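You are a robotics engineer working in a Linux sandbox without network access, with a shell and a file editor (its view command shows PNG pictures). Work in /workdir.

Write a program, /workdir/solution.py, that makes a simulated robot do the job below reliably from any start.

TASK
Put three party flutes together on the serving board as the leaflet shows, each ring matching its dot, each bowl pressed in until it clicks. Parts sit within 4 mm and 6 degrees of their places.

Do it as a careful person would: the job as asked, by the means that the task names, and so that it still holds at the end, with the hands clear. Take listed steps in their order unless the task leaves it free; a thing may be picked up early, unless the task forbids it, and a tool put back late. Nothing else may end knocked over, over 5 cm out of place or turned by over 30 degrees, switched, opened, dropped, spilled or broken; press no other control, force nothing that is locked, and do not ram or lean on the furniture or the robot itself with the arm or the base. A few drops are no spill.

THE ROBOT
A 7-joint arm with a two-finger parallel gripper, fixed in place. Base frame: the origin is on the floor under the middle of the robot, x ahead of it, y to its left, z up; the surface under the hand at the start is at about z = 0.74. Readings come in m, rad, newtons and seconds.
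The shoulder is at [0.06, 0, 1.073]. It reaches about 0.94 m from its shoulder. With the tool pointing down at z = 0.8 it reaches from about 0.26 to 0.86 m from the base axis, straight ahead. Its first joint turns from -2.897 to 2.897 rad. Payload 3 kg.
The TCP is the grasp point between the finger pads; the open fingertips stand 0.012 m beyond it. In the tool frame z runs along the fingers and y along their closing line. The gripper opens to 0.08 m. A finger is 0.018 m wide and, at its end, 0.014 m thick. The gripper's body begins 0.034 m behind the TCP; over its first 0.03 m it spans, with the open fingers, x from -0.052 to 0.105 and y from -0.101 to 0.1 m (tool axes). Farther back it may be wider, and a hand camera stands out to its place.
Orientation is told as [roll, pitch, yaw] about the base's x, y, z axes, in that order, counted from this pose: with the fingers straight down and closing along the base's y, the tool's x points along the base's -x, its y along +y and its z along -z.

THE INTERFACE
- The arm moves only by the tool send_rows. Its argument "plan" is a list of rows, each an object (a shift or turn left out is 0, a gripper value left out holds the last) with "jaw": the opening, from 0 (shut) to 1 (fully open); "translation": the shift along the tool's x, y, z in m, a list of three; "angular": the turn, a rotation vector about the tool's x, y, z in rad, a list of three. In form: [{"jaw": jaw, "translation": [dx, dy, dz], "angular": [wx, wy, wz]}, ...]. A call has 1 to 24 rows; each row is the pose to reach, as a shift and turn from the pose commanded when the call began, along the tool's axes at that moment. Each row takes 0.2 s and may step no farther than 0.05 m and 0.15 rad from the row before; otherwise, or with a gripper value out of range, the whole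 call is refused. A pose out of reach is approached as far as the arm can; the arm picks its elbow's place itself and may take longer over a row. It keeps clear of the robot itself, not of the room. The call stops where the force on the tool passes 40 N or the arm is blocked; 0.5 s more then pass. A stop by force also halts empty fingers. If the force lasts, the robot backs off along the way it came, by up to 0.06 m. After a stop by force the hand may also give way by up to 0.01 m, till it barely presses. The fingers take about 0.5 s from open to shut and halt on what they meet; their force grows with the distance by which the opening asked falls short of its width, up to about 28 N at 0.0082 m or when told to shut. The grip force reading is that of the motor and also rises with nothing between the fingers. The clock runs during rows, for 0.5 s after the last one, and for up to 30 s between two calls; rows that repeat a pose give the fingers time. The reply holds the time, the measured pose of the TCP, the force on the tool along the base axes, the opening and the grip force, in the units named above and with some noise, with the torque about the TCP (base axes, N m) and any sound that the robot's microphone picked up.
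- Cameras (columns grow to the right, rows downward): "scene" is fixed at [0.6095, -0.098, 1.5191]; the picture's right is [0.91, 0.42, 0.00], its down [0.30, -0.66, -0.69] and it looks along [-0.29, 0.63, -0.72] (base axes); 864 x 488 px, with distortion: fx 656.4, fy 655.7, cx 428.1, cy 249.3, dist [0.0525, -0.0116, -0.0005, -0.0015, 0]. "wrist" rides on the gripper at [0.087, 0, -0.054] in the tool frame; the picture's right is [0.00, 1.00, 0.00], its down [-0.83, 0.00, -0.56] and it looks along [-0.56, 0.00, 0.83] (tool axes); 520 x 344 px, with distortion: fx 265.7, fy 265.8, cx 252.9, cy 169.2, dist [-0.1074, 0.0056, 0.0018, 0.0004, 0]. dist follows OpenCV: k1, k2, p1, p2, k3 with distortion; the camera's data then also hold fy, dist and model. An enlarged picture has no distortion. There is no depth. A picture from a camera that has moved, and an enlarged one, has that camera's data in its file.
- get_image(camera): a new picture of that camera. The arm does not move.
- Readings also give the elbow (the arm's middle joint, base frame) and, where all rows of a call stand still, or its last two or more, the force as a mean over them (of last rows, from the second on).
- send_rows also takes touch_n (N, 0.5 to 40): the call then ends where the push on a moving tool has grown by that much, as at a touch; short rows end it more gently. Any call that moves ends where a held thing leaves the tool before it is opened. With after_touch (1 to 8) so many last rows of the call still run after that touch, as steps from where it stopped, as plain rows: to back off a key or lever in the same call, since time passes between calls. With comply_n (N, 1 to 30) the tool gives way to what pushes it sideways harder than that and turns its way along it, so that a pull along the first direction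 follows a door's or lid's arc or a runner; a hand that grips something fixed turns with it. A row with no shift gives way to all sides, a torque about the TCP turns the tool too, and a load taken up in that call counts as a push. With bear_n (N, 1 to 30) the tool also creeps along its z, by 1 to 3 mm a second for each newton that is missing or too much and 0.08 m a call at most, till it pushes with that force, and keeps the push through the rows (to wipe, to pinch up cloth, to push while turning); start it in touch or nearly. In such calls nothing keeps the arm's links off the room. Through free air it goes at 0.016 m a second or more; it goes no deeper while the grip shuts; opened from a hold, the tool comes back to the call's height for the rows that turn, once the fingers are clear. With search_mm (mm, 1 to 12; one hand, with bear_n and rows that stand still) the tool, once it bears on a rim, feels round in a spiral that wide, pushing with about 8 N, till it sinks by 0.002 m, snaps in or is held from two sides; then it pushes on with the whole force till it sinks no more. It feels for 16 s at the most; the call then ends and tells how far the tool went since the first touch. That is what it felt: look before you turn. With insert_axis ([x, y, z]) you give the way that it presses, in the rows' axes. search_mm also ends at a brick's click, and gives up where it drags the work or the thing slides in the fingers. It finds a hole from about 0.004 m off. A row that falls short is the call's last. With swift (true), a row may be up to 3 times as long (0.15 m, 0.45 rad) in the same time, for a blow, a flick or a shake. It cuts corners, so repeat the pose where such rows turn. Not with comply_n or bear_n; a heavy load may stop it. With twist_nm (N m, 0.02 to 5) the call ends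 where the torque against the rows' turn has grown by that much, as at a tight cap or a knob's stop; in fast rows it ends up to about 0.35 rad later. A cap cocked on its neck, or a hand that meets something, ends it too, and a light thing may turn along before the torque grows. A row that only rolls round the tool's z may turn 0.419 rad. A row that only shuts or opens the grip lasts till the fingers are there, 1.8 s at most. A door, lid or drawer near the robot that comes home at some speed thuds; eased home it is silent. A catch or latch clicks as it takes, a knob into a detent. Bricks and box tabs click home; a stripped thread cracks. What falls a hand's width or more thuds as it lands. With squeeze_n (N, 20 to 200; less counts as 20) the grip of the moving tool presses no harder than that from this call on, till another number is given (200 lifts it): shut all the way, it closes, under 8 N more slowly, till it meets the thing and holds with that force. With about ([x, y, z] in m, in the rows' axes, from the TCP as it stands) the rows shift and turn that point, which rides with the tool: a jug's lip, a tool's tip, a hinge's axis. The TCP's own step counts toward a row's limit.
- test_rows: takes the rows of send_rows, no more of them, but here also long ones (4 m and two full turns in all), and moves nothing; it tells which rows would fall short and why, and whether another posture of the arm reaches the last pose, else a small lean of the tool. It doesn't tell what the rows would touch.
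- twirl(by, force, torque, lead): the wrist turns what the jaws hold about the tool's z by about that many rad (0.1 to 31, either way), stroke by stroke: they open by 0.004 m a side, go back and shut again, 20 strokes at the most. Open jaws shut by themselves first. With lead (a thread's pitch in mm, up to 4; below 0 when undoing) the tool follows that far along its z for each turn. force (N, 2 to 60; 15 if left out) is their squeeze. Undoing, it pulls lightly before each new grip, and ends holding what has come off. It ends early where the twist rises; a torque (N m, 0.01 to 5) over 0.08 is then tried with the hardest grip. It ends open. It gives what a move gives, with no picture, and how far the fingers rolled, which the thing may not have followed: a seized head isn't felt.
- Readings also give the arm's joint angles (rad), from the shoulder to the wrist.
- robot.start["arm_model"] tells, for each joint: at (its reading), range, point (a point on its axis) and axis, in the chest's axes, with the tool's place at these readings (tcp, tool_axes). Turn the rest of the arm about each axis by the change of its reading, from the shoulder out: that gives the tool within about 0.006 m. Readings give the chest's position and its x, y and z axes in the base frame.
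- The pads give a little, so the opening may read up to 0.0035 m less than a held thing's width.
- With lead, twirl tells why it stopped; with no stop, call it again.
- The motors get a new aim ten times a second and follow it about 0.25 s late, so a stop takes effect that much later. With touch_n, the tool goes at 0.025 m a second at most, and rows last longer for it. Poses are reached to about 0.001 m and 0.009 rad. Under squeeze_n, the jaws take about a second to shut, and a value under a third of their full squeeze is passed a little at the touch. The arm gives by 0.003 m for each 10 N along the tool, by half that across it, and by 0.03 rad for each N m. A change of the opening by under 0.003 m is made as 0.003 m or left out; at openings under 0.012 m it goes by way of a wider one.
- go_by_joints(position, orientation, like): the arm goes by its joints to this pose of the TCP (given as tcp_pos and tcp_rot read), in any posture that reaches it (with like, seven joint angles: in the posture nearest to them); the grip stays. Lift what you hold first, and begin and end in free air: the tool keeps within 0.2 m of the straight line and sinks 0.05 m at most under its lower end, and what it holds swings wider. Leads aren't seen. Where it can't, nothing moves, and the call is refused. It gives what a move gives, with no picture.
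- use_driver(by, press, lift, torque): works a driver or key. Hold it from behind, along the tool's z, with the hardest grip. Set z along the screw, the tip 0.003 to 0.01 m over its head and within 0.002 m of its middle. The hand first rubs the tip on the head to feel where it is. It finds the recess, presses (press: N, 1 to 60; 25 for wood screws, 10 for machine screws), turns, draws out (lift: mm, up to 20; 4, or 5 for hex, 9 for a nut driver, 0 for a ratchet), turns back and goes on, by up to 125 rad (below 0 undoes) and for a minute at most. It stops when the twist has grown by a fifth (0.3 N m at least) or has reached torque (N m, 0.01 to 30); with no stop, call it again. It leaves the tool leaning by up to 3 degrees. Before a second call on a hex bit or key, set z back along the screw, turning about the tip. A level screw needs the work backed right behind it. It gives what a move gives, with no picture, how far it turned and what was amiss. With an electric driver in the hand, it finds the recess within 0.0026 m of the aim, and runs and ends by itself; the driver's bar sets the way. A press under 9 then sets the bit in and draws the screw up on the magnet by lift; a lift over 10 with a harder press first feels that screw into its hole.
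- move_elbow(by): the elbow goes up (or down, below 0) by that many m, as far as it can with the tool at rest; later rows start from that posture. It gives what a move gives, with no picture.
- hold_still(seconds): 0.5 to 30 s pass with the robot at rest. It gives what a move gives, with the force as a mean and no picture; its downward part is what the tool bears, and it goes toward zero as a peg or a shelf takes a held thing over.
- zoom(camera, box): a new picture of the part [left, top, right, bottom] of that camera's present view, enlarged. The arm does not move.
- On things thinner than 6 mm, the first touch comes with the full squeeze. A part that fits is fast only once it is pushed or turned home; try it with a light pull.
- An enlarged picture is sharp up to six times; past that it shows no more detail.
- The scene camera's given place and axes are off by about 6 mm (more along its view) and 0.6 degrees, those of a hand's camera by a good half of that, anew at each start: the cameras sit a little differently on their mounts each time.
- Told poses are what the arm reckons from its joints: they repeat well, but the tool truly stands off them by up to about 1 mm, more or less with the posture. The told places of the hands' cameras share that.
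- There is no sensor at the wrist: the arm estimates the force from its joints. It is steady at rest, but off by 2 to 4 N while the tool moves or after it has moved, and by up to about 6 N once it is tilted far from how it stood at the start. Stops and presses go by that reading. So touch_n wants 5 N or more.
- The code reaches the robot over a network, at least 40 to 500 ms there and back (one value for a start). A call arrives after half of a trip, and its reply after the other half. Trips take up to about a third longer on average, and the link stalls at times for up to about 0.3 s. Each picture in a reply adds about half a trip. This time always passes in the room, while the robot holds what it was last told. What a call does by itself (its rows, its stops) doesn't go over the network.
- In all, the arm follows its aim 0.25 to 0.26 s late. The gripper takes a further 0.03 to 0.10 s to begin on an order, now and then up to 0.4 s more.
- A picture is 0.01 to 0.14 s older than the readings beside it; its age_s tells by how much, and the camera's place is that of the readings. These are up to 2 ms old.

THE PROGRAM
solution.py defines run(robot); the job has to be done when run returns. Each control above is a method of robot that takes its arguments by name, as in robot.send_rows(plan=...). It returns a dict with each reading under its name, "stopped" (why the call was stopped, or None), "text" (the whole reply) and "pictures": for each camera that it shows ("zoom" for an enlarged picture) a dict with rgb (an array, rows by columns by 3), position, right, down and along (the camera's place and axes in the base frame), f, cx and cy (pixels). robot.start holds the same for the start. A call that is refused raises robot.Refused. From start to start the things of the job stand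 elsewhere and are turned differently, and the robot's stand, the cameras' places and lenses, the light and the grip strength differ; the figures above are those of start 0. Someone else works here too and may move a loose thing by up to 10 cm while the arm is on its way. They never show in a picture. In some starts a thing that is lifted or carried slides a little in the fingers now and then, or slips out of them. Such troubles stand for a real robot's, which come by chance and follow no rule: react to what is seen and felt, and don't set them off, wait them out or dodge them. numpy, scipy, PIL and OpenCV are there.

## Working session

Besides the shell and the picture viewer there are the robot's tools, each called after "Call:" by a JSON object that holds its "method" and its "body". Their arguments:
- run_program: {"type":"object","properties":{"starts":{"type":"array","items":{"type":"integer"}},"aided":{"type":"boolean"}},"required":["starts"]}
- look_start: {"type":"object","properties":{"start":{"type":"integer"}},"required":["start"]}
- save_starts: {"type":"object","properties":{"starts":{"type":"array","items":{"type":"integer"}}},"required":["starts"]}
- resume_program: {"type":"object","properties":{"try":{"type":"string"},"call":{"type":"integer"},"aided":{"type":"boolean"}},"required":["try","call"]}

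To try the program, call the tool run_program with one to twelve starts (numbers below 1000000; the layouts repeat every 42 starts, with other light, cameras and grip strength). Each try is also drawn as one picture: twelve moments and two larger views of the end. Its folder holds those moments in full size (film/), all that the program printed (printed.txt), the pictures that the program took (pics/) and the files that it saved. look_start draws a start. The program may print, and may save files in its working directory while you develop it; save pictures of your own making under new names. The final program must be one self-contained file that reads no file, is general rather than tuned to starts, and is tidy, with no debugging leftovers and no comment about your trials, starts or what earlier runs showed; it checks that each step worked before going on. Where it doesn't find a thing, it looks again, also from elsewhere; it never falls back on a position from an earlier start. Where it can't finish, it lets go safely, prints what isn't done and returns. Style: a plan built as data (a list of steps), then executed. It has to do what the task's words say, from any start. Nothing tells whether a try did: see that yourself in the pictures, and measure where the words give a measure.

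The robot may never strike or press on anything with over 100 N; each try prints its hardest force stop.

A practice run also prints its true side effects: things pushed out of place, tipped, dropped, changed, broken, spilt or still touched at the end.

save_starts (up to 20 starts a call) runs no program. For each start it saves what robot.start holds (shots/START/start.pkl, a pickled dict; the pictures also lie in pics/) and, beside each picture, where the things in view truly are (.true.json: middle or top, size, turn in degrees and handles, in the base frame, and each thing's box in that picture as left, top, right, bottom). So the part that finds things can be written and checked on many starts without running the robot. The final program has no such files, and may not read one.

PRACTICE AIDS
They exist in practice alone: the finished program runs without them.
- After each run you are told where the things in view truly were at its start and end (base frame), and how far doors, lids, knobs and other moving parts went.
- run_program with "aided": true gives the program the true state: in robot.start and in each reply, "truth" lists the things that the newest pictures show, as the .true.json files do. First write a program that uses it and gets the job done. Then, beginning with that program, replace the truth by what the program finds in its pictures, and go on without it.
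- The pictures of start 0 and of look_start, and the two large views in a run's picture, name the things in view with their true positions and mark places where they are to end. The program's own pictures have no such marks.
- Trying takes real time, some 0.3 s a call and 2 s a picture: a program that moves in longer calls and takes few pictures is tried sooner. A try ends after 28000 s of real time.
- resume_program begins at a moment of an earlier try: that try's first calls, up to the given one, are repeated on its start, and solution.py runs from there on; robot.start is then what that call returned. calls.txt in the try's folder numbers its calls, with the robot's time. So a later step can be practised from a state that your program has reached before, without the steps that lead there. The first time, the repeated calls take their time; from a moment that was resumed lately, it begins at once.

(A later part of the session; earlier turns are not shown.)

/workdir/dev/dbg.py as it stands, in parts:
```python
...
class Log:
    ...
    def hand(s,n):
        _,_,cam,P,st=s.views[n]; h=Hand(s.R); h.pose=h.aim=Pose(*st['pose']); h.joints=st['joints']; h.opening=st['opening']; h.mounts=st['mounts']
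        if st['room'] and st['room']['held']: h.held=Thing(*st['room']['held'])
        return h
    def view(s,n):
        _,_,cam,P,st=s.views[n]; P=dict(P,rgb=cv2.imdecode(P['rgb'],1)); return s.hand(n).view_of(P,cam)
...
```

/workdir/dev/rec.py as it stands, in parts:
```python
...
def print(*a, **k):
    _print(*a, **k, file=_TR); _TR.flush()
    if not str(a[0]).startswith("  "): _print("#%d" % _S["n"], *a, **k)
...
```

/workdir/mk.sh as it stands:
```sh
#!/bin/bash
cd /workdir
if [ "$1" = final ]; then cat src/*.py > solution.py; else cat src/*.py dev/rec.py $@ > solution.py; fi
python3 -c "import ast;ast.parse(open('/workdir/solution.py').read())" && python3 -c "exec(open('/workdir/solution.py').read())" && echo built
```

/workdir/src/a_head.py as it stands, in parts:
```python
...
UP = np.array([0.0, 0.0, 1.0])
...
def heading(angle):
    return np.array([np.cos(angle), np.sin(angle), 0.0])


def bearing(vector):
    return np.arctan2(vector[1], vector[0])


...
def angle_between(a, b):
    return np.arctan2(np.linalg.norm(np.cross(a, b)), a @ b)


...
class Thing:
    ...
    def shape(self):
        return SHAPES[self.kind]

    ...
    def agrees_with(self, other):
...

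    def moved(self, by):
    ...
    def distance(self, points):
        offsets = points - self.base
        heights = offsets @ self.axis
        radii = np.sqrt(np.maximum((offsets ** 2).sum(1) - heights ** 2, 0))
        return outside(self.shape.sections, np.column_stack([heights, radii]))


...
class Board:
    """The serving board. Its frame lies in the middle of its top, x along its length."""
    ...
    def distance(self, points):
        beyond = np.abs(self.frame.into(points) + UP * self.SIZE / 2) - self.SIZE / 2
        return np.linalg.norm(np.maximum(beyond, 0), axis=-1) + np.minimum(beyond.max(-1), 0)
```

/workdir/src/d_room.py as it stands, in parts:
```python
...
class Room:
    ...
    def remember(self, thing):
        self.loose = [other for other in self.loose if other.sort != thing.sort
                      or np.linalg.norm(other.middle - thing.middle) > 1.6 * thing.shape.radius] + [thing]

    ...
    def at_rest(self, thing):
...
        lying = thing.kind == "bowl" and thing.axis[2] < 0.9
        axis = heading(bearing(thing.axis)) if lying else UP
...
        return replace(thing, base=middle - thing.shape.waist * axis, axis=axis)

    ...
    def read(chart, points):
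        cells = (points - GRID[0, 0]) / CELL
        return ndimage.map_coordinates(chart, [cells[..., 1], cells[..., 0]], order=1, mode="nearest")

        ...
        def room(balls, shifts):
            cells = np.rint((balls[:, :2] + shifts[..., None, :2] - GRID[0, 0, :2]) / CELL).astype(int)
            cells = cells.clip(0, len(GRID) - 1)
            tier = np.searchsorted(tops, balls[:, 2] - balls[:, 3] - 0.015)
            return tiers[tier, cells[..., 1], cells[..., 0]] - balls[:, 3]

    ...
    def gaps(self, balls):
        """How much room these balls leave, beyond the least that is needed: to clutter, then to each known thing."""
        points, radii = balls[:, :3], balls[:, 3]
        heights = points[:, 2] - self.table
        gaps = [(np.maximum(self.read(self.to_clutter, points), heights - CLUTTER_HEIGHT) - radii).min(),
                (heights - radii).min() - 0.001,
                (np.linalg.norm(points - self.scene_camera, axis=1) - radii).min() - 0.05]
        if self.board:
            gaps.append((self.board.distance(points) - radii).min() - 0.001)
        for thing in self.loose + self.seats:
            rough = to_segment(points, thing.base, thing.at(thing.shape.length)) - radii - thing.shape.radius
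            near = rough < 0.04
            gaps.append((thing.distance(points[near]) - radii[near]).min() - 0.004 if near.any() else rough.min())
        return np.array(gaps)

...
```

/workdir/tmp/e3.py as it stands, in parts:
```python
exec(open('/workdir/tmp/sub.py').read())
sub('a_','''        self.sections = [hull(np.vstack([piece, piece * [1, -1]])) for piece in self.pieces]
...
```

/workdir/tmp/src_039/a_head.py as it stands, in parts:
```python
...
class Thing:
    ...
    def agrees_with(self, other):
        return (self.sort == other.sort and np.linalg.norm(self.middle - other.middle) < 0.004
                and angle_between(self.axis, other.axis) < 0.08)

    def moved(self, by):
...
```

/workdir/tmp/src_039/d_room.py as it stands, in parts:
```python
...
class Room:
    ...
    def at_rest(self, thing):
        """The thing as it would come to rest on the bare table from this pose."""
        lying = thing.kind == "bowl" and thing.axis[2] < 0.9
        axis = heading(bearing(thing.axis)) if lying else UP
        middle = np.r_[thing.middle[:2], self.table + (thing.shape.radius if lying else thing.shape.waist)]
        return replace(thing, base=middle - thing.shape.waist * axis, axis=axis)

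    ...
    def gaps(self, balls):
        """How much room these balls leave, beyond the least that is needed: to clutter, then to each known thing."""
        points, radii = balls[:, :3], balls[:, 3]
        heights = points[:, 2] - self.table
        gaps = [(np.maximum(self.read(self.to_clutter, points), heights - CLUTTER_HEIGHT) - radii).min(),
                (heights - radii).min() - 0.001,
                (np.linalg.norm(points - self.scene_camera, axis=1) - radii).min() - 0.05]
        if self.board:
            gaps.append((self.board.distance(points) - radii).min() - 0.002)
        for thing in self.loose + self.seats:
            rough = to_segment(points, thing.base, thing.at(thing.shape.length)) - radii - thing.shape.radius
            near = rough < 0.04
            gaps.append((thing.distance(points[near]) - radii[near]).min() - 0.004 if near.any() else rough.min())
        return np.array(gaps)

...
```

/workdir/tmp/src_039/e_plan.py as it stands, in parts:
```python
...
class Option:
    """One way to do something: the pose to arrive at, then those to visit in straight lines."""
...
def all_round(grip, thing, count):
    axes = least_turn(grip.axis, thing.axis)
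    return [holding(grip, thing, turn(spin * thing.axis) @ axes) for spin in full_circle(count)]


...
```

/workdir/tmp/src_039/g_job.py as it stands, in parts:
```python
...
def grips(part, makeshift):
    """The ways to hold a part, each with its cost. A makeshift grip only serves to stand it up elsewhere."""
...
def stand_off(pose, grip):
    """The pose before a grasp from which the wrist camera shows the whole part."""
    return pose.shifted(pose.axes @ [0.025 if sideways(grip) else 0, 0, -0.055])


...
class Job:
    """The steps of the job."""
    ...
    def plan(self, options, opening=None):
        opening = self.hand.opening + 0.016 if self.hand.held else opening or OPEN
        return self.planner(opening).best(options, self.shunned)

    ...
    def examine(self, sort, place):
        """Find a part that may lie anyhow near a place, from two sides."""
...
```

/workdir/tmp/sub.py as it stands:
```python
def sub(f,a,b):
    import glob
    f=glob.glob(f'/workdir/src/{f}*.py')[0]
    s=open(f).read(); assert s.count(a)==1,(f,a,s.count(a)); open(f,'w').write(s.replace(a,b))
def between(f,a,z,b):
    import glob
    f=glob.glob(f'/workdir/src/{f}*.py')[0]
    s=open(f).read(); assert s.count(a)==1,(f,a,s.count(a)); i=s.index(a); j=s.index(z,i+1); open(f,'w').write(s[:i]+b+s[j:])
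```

View /workdir/tmp/a.png

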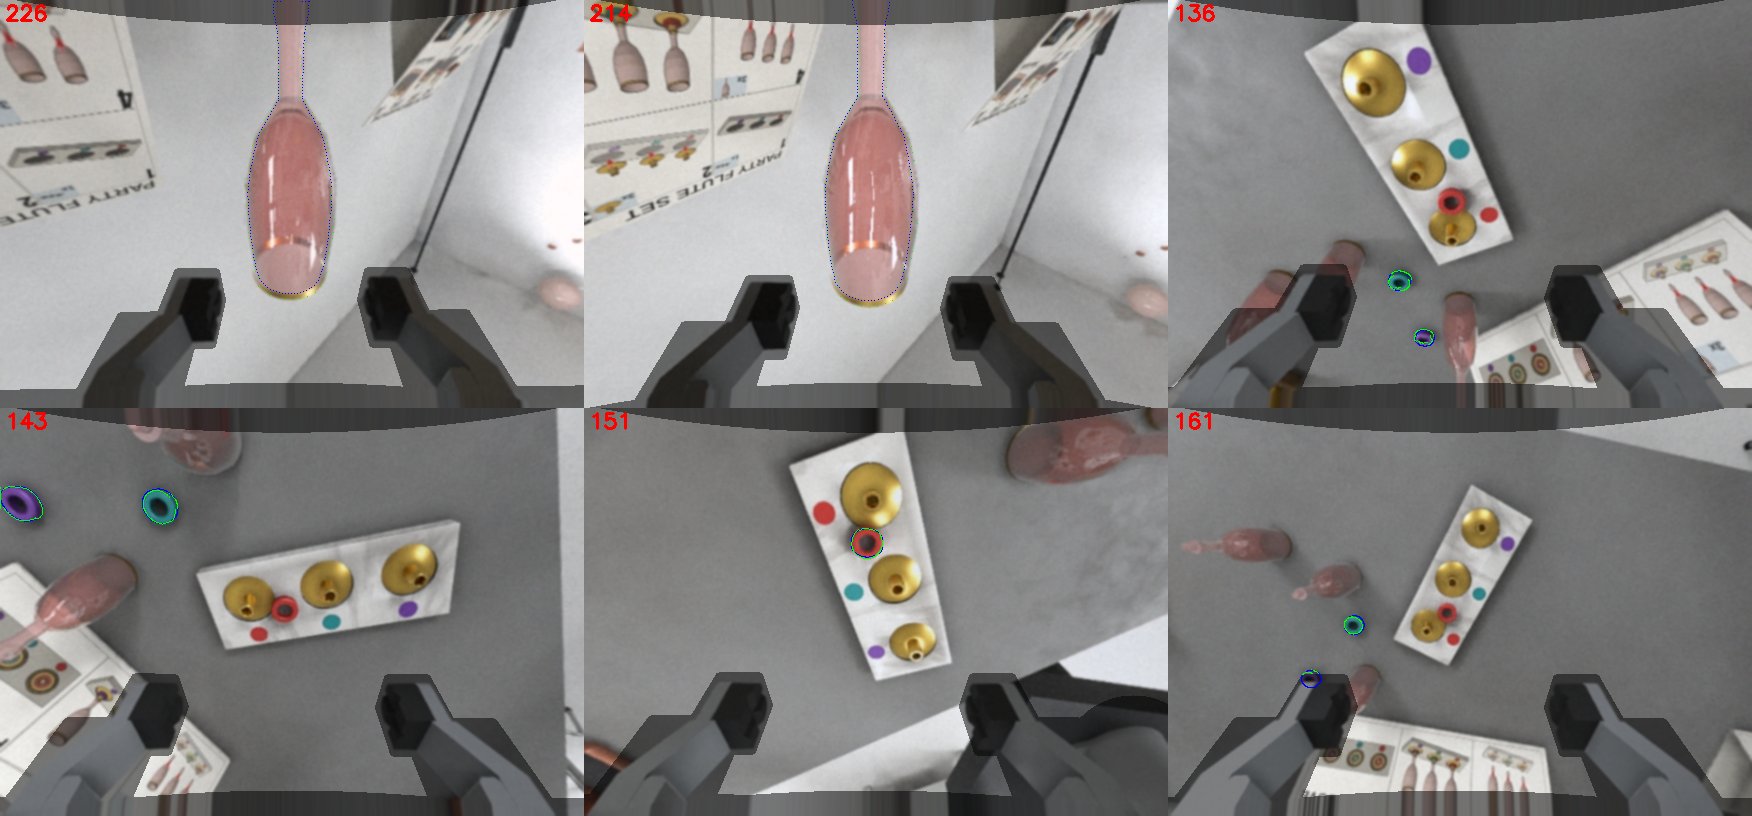

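```bash
cd /workdir && cat > tmp/e4.py <<'EOF'
exec(open('/workdir/tmp/sub.py').read())
sub('a_','''        return (self.sort == other.sort and np.linalg.norm(self.middle - other.middle) < 0.004
                and angle_between(self.axis, other.axis) < 0.08)
''','''        return (self.sort == other.sort and angle_between(self.axis, other.axis) < 0.08
                and np.linalg.norm(self.middle - other.middle) < (0.0065 if self.kind == "bowl" else 0.004))
''')
between('d_','''        """The thing as it would come to rest on the bare table''','''        return replace(thing, base=middle''','''        """The thing as it would come to rest on the table or the board's top from this pose."""
        lying = thing.kind == "bowl" and thing.axis[2] < 0.9
        axis = heading(bearing(thing.axis)) if lying else UP
        ground = np.r_[thing.middle[:2], self.table]
        if self.board.distance(ground) < 0.001:
            ground[2] += Board.SIZE[2]
        middle = ground + (thing.shape.radius if lying else thing.shape.waist) * UP
''')
sub('d_','(self.board.distance(points) - radii).min() - 0.002)','(self.board.distance(points) - radii).min() - 0.001)')
EOF
python3 tmp/e4.py; cat > tmp/t44.py <<'EOF'
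exec(open('dev/data.py').read())
def job_at(L,n):
    j=Job.__new__(Job); j.hand=L.hand(n); j.room=L.room(n); j.shunned=[]; return j
L=Log('039_start145')
for a,b in ((129,136),(140,147),(161,168),(179,186)):
    ns=[k for k in sorted(L.views) if a<k<=b]; j=job_at(L,ns[-1]); it=iter(ns); j.look_at=lambda *a:L.view(next(it))
    part=j.examine(('ring','red'),np.array([0.3535,0.503,0.7608])); j.room.remember(part)
    options = [Option(cost + 0.4 * (1 + pose.axes[2, 2]), [stand_off(pose, grip), pose], part, grip) for cost, grip in grips(part,False) for pose in all_round(grip, part, 24)]
    r=j.plan(options,0.05); print(part.base,part.axis,r and r.option.cost)
EOF
python3 tmp/t44.py; ./mk.sh; rm -f trace.txt
```

```text
[0.3527 0.502  0.7588] [0. 0. 1.] 0.2624350313157421
[0.3526 0.5021 0.7588] [0. 0. 1.] 0.2624350313157421
[0.3527 0.5021 0.7588] [0. 0. 1.] 0.2624350313157421
[0.3525 0.5018 0.7588] [0. 0. 1.] 0.2624350313157421
built
```

Call:
{"method": "run_program", "body": {"starts": [163,164,165,166,167,168,169,170,171,172,173,174]}}

```text
start 163: the program ran to its end; ended at 458 s after 342 calls; force stops 0; side effects: none; picture: runs/040_start163/film.png
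truly, at the start (base frame, m): serving board middle [0.386, 0.592, 0.749], turned -132.0 degrees; flute foot middle [0.255, 0.745, 0.756], turned 10.0 degrees; red marker ring middle [0.437, 0.494, 0.745], turned -117.0 degrees; flute foot middle [0.164, 0.477, 0.756], turned -79.0 degrees; teal marker ring middle [0.583, 0.578, 0.745], turned 60.0 degrees; flute foot middle [0.111, 0.668, 0.756], turned -44.0 degrees; purple marker ring middle [0.538, 0.378, 0.745], turned -66.0 degrees; flute bowl middle [0.52, 0.482, 0.816], turned -39.0 degrees; flute bowl middle [0.519, 0.263, 0.816], turned -12.0 degrees; flute bowl middle [0.63, 0.486, 0.816], turned -50.0 degrees
truly, at the end (base frame, m): serving board middle [0.386, 0.591, 0.749], turned -132.0 degrees; flute foot middle [0.393, 0.584, 0.768], turned 17.0 degrees; red marker ring middle [0.453, 0.65, 0.765], turned -176.0 degrees; flute foot middle [0.335, 0.52, 0.768], turned -102.0 degrees; teal marker ring middle [0.394, 0.583, 0.765], turned 105.0 degrees; flute foot middle [0.453, 0.65, 0.768], turned -97.0 degrees; purple marker ring middle [0.335, 0.52, 0.765], turned 16.0 degrees; flute bowl middle [0.453, 0.65, 0.848], turned -156.0 degrees; flute bowl middle [0.335, 0.52, 0.848], turned -169.0 degrees; flute bowl middle [0.393, 0.584, 0.848], turned -146.0 degrees; flute leaflet middle [0.608, 0.81, 0.873], turned -42.0 degrees
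#154 put the ring at the teal dot: a part had to be put elsewhere first
#342 The three flutes are put together.
#342 END calls=342 clock=458 cpu=59

start 164: the program ran to its end; ended at 488 s after 294 calls; force stops 0; side effects: none; picture: runs/040_start164/film.png
truly, at the start (base frame, m): 
truly, at the end (base frame, m): serving board middle [0.395, 0.537, 0.749], turned -47.0 degrees; flute foot middle [0.464, 0.48, 0.768], turned 60.0 degrees; red marker ring middle [0.342, 0.606, 0.765], turned 160.0 degrees; flute foot middle [0.403, 0.543, 0.768], turned -19.0 degrees; teal marker ring middle [0.403, 0.544, 0.765], turned -152.0 degrees; flute foot middle [0.342, 0.607, 0.768], turned -43.0 degrees; purple marker ring middle [0.464, 0.48, 0.765], turned -34.0 degrees; flute bowl middle [0.403, 0.543, 0.848], turned -128.0 degrees; flute bowl middle [0.342, 0.607, 0.848], turned -102.0 degrees; flute bowl middle [0.464, 0.48, 0.848], turned -123.0 degrees; flute leaflet middle [0.539, 0.817, 0.873], turned -56.0 degrees
#294 The three flutes are put together.
#294 END calls=294 clock=487 cpu=51

start 165: the program ran to its end; ended at 464 s after 312 calls; force stops 0; side effects: none; picture: runs/040_start165/film.png
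truly, at the start (base frame, m): serving board middle [0.376, 0.364, 0.749], turned 18.0 degrees; flute foot middle [0.172, 0.626, 0.756], turned 138.0 degrees; red marker ring middle [0.668, 0.229, 0.745], turned 172.0 degrees; flute foot middle [0.384, 0.705, 0.756], turned -13.0 degrees; teal marker ring middle [0.326, 0.55, 0.745], turned -145.0 degrees; flute foot middle [0.529, 0.587, 0.756], turned 166.0 degrees; purple marker ring middle [0.451, 0.649, 0.745], turned -162.0 degrees; flute bowl middle [0.529, 0.217, 0.816], turned -38.0 degrees; flute bowl middle [0.692, 0.382, 0.816], turned -49.0 degrees; flute bowl middle [0.664, 0.467, 0.816], turned -53.0 degrees
truly, at the end (base frame, m): serving board middle [0.376, 0.364, 0.749], turned 18.0 degrees; flute foot middle [0.458, 0.402, 0.768], turned 93.0 degrees; red marker ring middle [0.289, 0.348, 0.765], turned -169.0 degrees; flute foot middle [0.288, 0.347, 0.768], turned -75.0 degrees; teal marker ring middle [0.373, 0.374, 0.765], turned -176.0 degrees; flute foot middle [0.373, 0.374, 0.768], turned 142.0 degrees; purple marker ring middle [0.457, 0.402, 0.765], turned -177.0 degrees; flute bowl middle [0.458, 0.402, 0.848], turned -97.0 degrees; flute bowl middle [0.373, 0.374, 0.848], turned -138.0 degrees; flute bowl middle [0.288, 0.347, 0.848], turned -113.0 degrees
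#238 put the bowl at the teal dot: the bowl is not where it was seen
#312 The three flutes are put together.
#312 END calls=312 clock=463 cpu=56

start 166: the program ran to its end; ended at 439 s after 294 calls; force stops 0; side effects: none; picture: runs/040_start166/film.png
truly, at the start (base frame, m): serving board middle [0.351, 0.534, 0.749], turned 23.0 degrees; flute foot middle [0.112, 0.561, 0.756], turned 159.0 degrees; red marker ring middle [0.542, 0.601, 0.745], turned -72.0 degrees; flute foot middle [0.176, 0.82, 0.756], turned 120.0 degrees; teal marker ring middle [0.031, 0.677, 0.745], turned 138.0 degrees; flute foot middle [0.471, 0.711, 0.756], turned -23.0 degrees; purple marker ring middle [0.279, 0.762, 0.745], turned -81.0 degrees; flute bowl middle [0.434, 0.404, 0.816], turned -40.0 degrees; flute bowl middle [0.528, 0.37, 0.816], turned -71.0 degrees; flute bowl middle [0.567, 0.481, 0.816], turned -40.0 degrees
truly, at the end (base frame, m): serving board middle [0.351, 0.534, 0.749], turned 23.0 degrees; flute foot middle [0.428, 0.577, 0.768], turned 98.0 degrees; red marker ring middle [0.266, 0.509, 0.765], turned -87.0 degrees; flute foot middle [0.348, 0.543, 0.768], turned -165.0 degrees; teal marker ring middle [0.348, 0.543, 0.765], turned 93.0 degrees; flute foot middle [0.266, 0.509, 0.768], turned 113.0 degrees; purple marker ring middle [0.427, 0.577, 0.765], turned 9.0 degrees; flute bowl middle [0.428, 0.577, 0.848], turned -175.0 degrees; flute bowl middle [0.348, 0.543, 0.848], turned -101.0 degrees; flute bowl middle [0.266, 0.509, 0.848], turned -133.0 degrees; flute leaflet middle [0.684, 0.751, 0.873], turned -41.0 degrees
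#294 The three flutes are put together.
#294 END calls=294 clock=439 cpu=53

start 167: the program ran to its end; ended at 464 s after 326 calls; force stops 0; side effects: none; picture: runs/040_start167/film.png
truly, at the start (base frame, m): 
truly, at the end (base frame, m): serving board middle [0.5, -0.314, 0.749], turned -135.0 degrees; flute foot middle [0.444, -0.383, 0.768], turned 15.0 degrees; red marker ring middle [0.569, -0.258, 0.765], turned 88.0 degrees; flute foot middle [0.506, -0.321, 0.768], turned 88.0 degrees; teal marker ring middle [0.506, -0.321, 0.765], turned 143.0 degrees; flute foot middle [0.569, -0.257, 0.768], turned -151.0 degrees; purple marker ring middle [0.444, -0.383, 0.765], turned 108.0 degrees; flute bowl middle [0.506, -0.321, 0.848], turned 158.0 degrees; flute bowl middle [0.569, -0.257, 0.848], turned 83.0 degrees; flute bowl middle [0.444, -0.383, 0.848], turned -162.0 degrees; flute leaflet middle [0.792, -0.488, 0.873], turned -134.0 degrees
#31 put the foot at the red dot: the foot is not as it was seen
#153 put the ring at the teal dot: the ring left the fingers
#326 The three flutes are put together.
#326 END calls=326 clock=463 cpu=64

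start 168: the program ran to its end; ended at 500 s after 306 calls; force stops 0; side effects: none; picture: runs/040_start168/film.png
truly, at the start (base frame, m): 
truly, at the end (base frame, m): serving board middle [0.357, 0.527, 0.749], turned -45.0 degrees; flute foot middle [0.428, 0.472, 0.768], turned 62.0 degrees; red marker ring middle [0.303, 0.597, 0.765], turned 77.0 degrees; flute foot middle [0.303, 0.596, 0.768], turned 82.0 degrees; teal marker ring middle [0.366, 0.535, 0.765], turned -140.0 degrees; flute foot middle [0.365, 0.535, 0.768], turned -173.0 degrees; purple marker ring middle [0.428, 0.473, 0.765], turned -20.0 degrees; flute bowl middle [0.365, 0.535, 0.848], turned -150.0 degrees; flute bowl middle [0.303, 0.596, 0.848], turned -146.0 degrees; flute bowl middle [0.428, 0.472, 0.848], turned -109.0 degrees; flute leaflet middle [0.647, 0.699, 0.873], turned -49.0 degrees
#34 put the foot at the red dot: the foot is not as it was seen
#306 The three flutes are put together.
#306 END calls=306 clock=499 cpu=60

start 169: the program ran to its end; ended at 462 s after 309 calls; force stops 0; side effects: none; picture: runs/040_start169/film.png
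truly, at the start (base frame, m): serving board middle [0.472, 0.127, 0.749], turned 7.0 degrees; flute foot middle [0.444, 0.262, 0.756], turned 141.0 degrees; red marker ring middle [0.514, 0.001, 0.745], turned -84.0 degrees; flute foot middle [0.534, 0.49, 0.756], turned -18.0 degrees; teal marker ring middle [0.336, 0.32, 0.745], turned -5.0 degrees; flute foot middle [0.557, 0.274, 0.756], turned 63.0 degrees; purple marker ring middle [0.593, 0.376, 0.745], turned -35.0 degrees; flute bowl middle [0.457, -0.084, 0.816], turned -68.0 degrees; flute bowl middle [0.6, -0.165, 0.816], turned -122.0 degrees; flute bowl middle [0.579, -0.067, 0.816], turned -96.0 degrees
truly, at the end (base frame, m): serving board middle [0.472, 0.127, 0.749], turned 7.0 degrees; flute foot middle [0.383, 0.126, 0.768], turned 109.0 degrees; red marker ring middle [0.383, 0.127, 0.765], turned -138.0 degrees; flute foot middle [0.558, 0.149, 0.768], turned -69.0 degrees; teal marker ring middle [0.471, 0.139, 0.765], turned -42.0 degrees; flute foot middle [0.471, 0.138, 0.768], turned -38.0 degrees; purple marker ring middle [0.557, 0.15, 0.765], turned -58.0 degrees; flute bowl middle [0.471, 0.138, 0.848], turned -127.0 degrees; flute bowl middle [0.558, 0.149, 0.848], turned -155.0 degrees; flute bowl middle [0.383, 0.126, 0.848], turned -132.0 degrees
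#309 The three flutes are put together.
#309 END calls=309 clock=461 cpu=58

start 170: the program ran to its end; ended at 476 s after 318 calls; force stops 0; side effects: none; picture: runs/040_start170/film.png
truly, at the start (base frame, m): 
truly, at the end (base frame, m): serving board middle [0.337, 0.406, 0.749], turned 68.0 degrees; flute foot middle [0.359, 0.492, 0.768], turned 121.0 degrees; red marker ring middle [0.294, 0.326, 0.765], turned 144.0 degrees; flute foot middle [0.328, 0.411, 0.768], turned -112.0 degrees; teal marker ring middle [0.327, 0.41, 0.765], turned 86.0 degrees; flute foot middle [0.295, 0.327, 0.768], turned 36.0 degrees; purple marker ring middle [0.359, 0.491, 0.765], turned -15.0 degrees; flute bowl middle [0.359, 0.492, 0.848], turned -44.0 degrees; flute bowl middle [0.328, 0.411, 0.848], turned -105.0 degrees; flute bowl middle [0.295, 0.327, 0.848], turned -133.0 degrees
#318 The three flutes are put together.
#318 END calls=318 clock=476 cpu=53

start 171: the program ran to its end; ended at 605 s after 346 calls; force stops 0; side effects: none; picture: runs/040_start171/film.png
truly, at the start (base frame, m): serving board middle [0.408, 0.021, 0.749], turned -174.0 degrees; flute foot middle [0.677, 0.251, 0.756], turned -171.0 degrees; red marker ring middle [0.463, 0.17, 0.745], turned 131.0 degrees; flute foot middle [0.426, 0.459, 0.756], turned -45.0 degrees; teal marker ring middle [0.71, 0.029, 0.745], turned 70.0 degrees; flute foot middle [0.503, 0.337, 0.756], turned -12.0 degrees; purple marker ring middle [0.636, -0.173, 0.745], turned 72.0 degrees; flute bowl middle [0.454, -0.112, 0.816], turned -114.0 degrees; flute bowl middle [0.465, -0.243, 0.816], turned -77.0 degrees; flute bowl middle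 [0.67, -0.045, 0.816], turned -87.0 degrees; flute leaflet middle [0.88, 0.133, 0.873], turned -92.0 degrees
truly, at the end (base frame, m): serving board middle [0.408, 0.021, 0.749], turned -174.0 degrees; flute foot middle [0.321, 0.002, 0.768], turned 22.0 degrees; red marker ring middle [0.496, 0.021, 0.765], turned 109.0 degrees; flute foot middle [0.496, 0.022, 0.768], turned -112.0 degrees; teal marker ring middle [0.412, 0.011, 0.765], turned 32.0 degrees; flute foot middle [0.411, 0.011, 0.768], turned -177.0 degrees; purple marker ring middle [0.32, 0.002, 0.765], turned 105.0 degrees; flute bowl middle [0.411, 0.011, 0.848], turned -90.0 degrees; flute bowl middle [0.496, 0.022, 0.848], turned 74.0 degrees; flute bowl middle [0.321, 0.002, 0.848], turned -140.0 degrees
#346 The three flutes are put together.
#346 END calls=346 clock=605 cpu=65

start 172: the program ran to its end; ended at 522 s after 293 calls; force stops 0; side effects: none; picture: runs/040_start172/film.png
truly, at the start (base frame, m): 
truly, at the end (base frame, m): serving board middle [0.544, 0.107, 0.749], turned 155.0 degrees; flute foot middle [0.619, 0.06, 0.768], turned 113.0 degrees; red marker ring middle [0.619, 0.06, 0.765], turned -43.0 degrees; flute foot middle [0.539, 0.097, 0.768], turned 109.0 degrees; teal marker ring middle [0.54, 0.096, 0.765], turned -15.0 degrees; flute foot middle [0.459, 0.135, 0.768], turned 17.0 degrees; purple marker ring middle [0.458, 0.136, 0.765], turned 137.0 degrees; flute bowl middle [0.619, 0.06, 0.848], turned -178.0 degrees; flute bowl middle [0.539, 0.097, 0.848], turned -179.0 degrees; flute bowl middle [0.459, 0.135, 0.848], turned -147.0 degrees
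#293 The three flutes are put together.
#293 END calls=293 clock=521 cpu=57

start 173: the program ran to its end; ended at 502 s after 280 calls; force stops 0; side effects: none; picture: runs/040_start173/film.png
truly, at the start (base frame, m): serving board middle [0.42, 0.26, 0.749], turned 77.0 degrees; flute foot middle [0.754, 0.318, 0.756], turned 87.0 degrees; red marker ring middle [0.444, -0.275, 0.745], turned 173.0 degrees; flute foot middle [0.674, 0.201, 0.756], turned 16.0 degrees; teal marker ring middle [0.671, 0.111, 0.745], turned 162.0 degrees; flute foot middle [0.616, 0.307, 0.756], turned -30.0 degrees; purple marker ring middle [0.572, 0.057, 0.745], turned 50.0 degrees; flute bowl middle [0.505, -0.125, 0.816], turned -75.0 degrees; flute bowl middle [0.629, -0.205, 0.816], turned -51.0 degrees; flute bowl middle [0.69, 0.0, 0.816], turned -68.0 degrees
truly, at the end (base frame, m): serving board middle [0.42, 0.26, 0.749], turned 77.0 degrees; flute foot middle [0.39, 0.177, 0.768], turned -33.0 degrees; red marker ring middle [0.39, 0.177, 0.765], turned -90.0 degrees; flute foot middle [0.41, 0.263, 0.768], turned -24.0 degrees; teal marker ring middle [0.41, 0.264, 0.765], turned 152.0 degrees; flute foot middle [0.431, 0.349, 0.768], turned -7.0 degrees; purple marker ring middle [0.43, 0.35, 0.765], turned 103.0 degrees; flute bowl middle [0.41, 0.263, 0.848], turned -108.0 degrees; flute bowl middle [0.39, 0.177, 0.848], turned -174.0 degrees; flute bowl middle [0.431, 0.349, 0.848], turned 152.0 degrees
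#280 The three flutes are put together.
#280 END calls=280 clock=502 cpu=54

start 174: the program ran to its end; ended at 473 s after 287 calls; force stops 0; side effects: none; picture: runs/040_start174/film.png
truly, at the start (base frame, m): 
truly, at the end (base frame, m): serving board middle [0.43, 0.353, 0.749], turned -167.0 degrees; flute foot middle [0.432, 0.342, 0.768], turned -79.0 degrees; red marker ring middle [0.518, 0.362, 0.765], turned 120.0 degrees; flute foot middle [0.518, 0.363, 0.768], turned 20.0 degrees; teal marker ring middle [0.431, 0.342, 0.765], turned 134.0 degrees; flute foot middle [0.347, 0.322, 0.768], turned 32.0 degrees; purple marker ring middle [0.347, 0.322, 0.765], turned -138.0 degrees; flute bowl middle [0.518, 0.363, 0.848], turned 168.0 degrees; flute bowl middle [0.432, 0.342, 0.848], turned 169.0 degrees; flute bowl middle [0.347, 0.322, 0.848], turned -83.0 degrees
#175 put the ring at the purple dot: the ring was not seen in its place
#287 The three flutes are put together.
#287 END calls=287 clock=472 cpu=58
```

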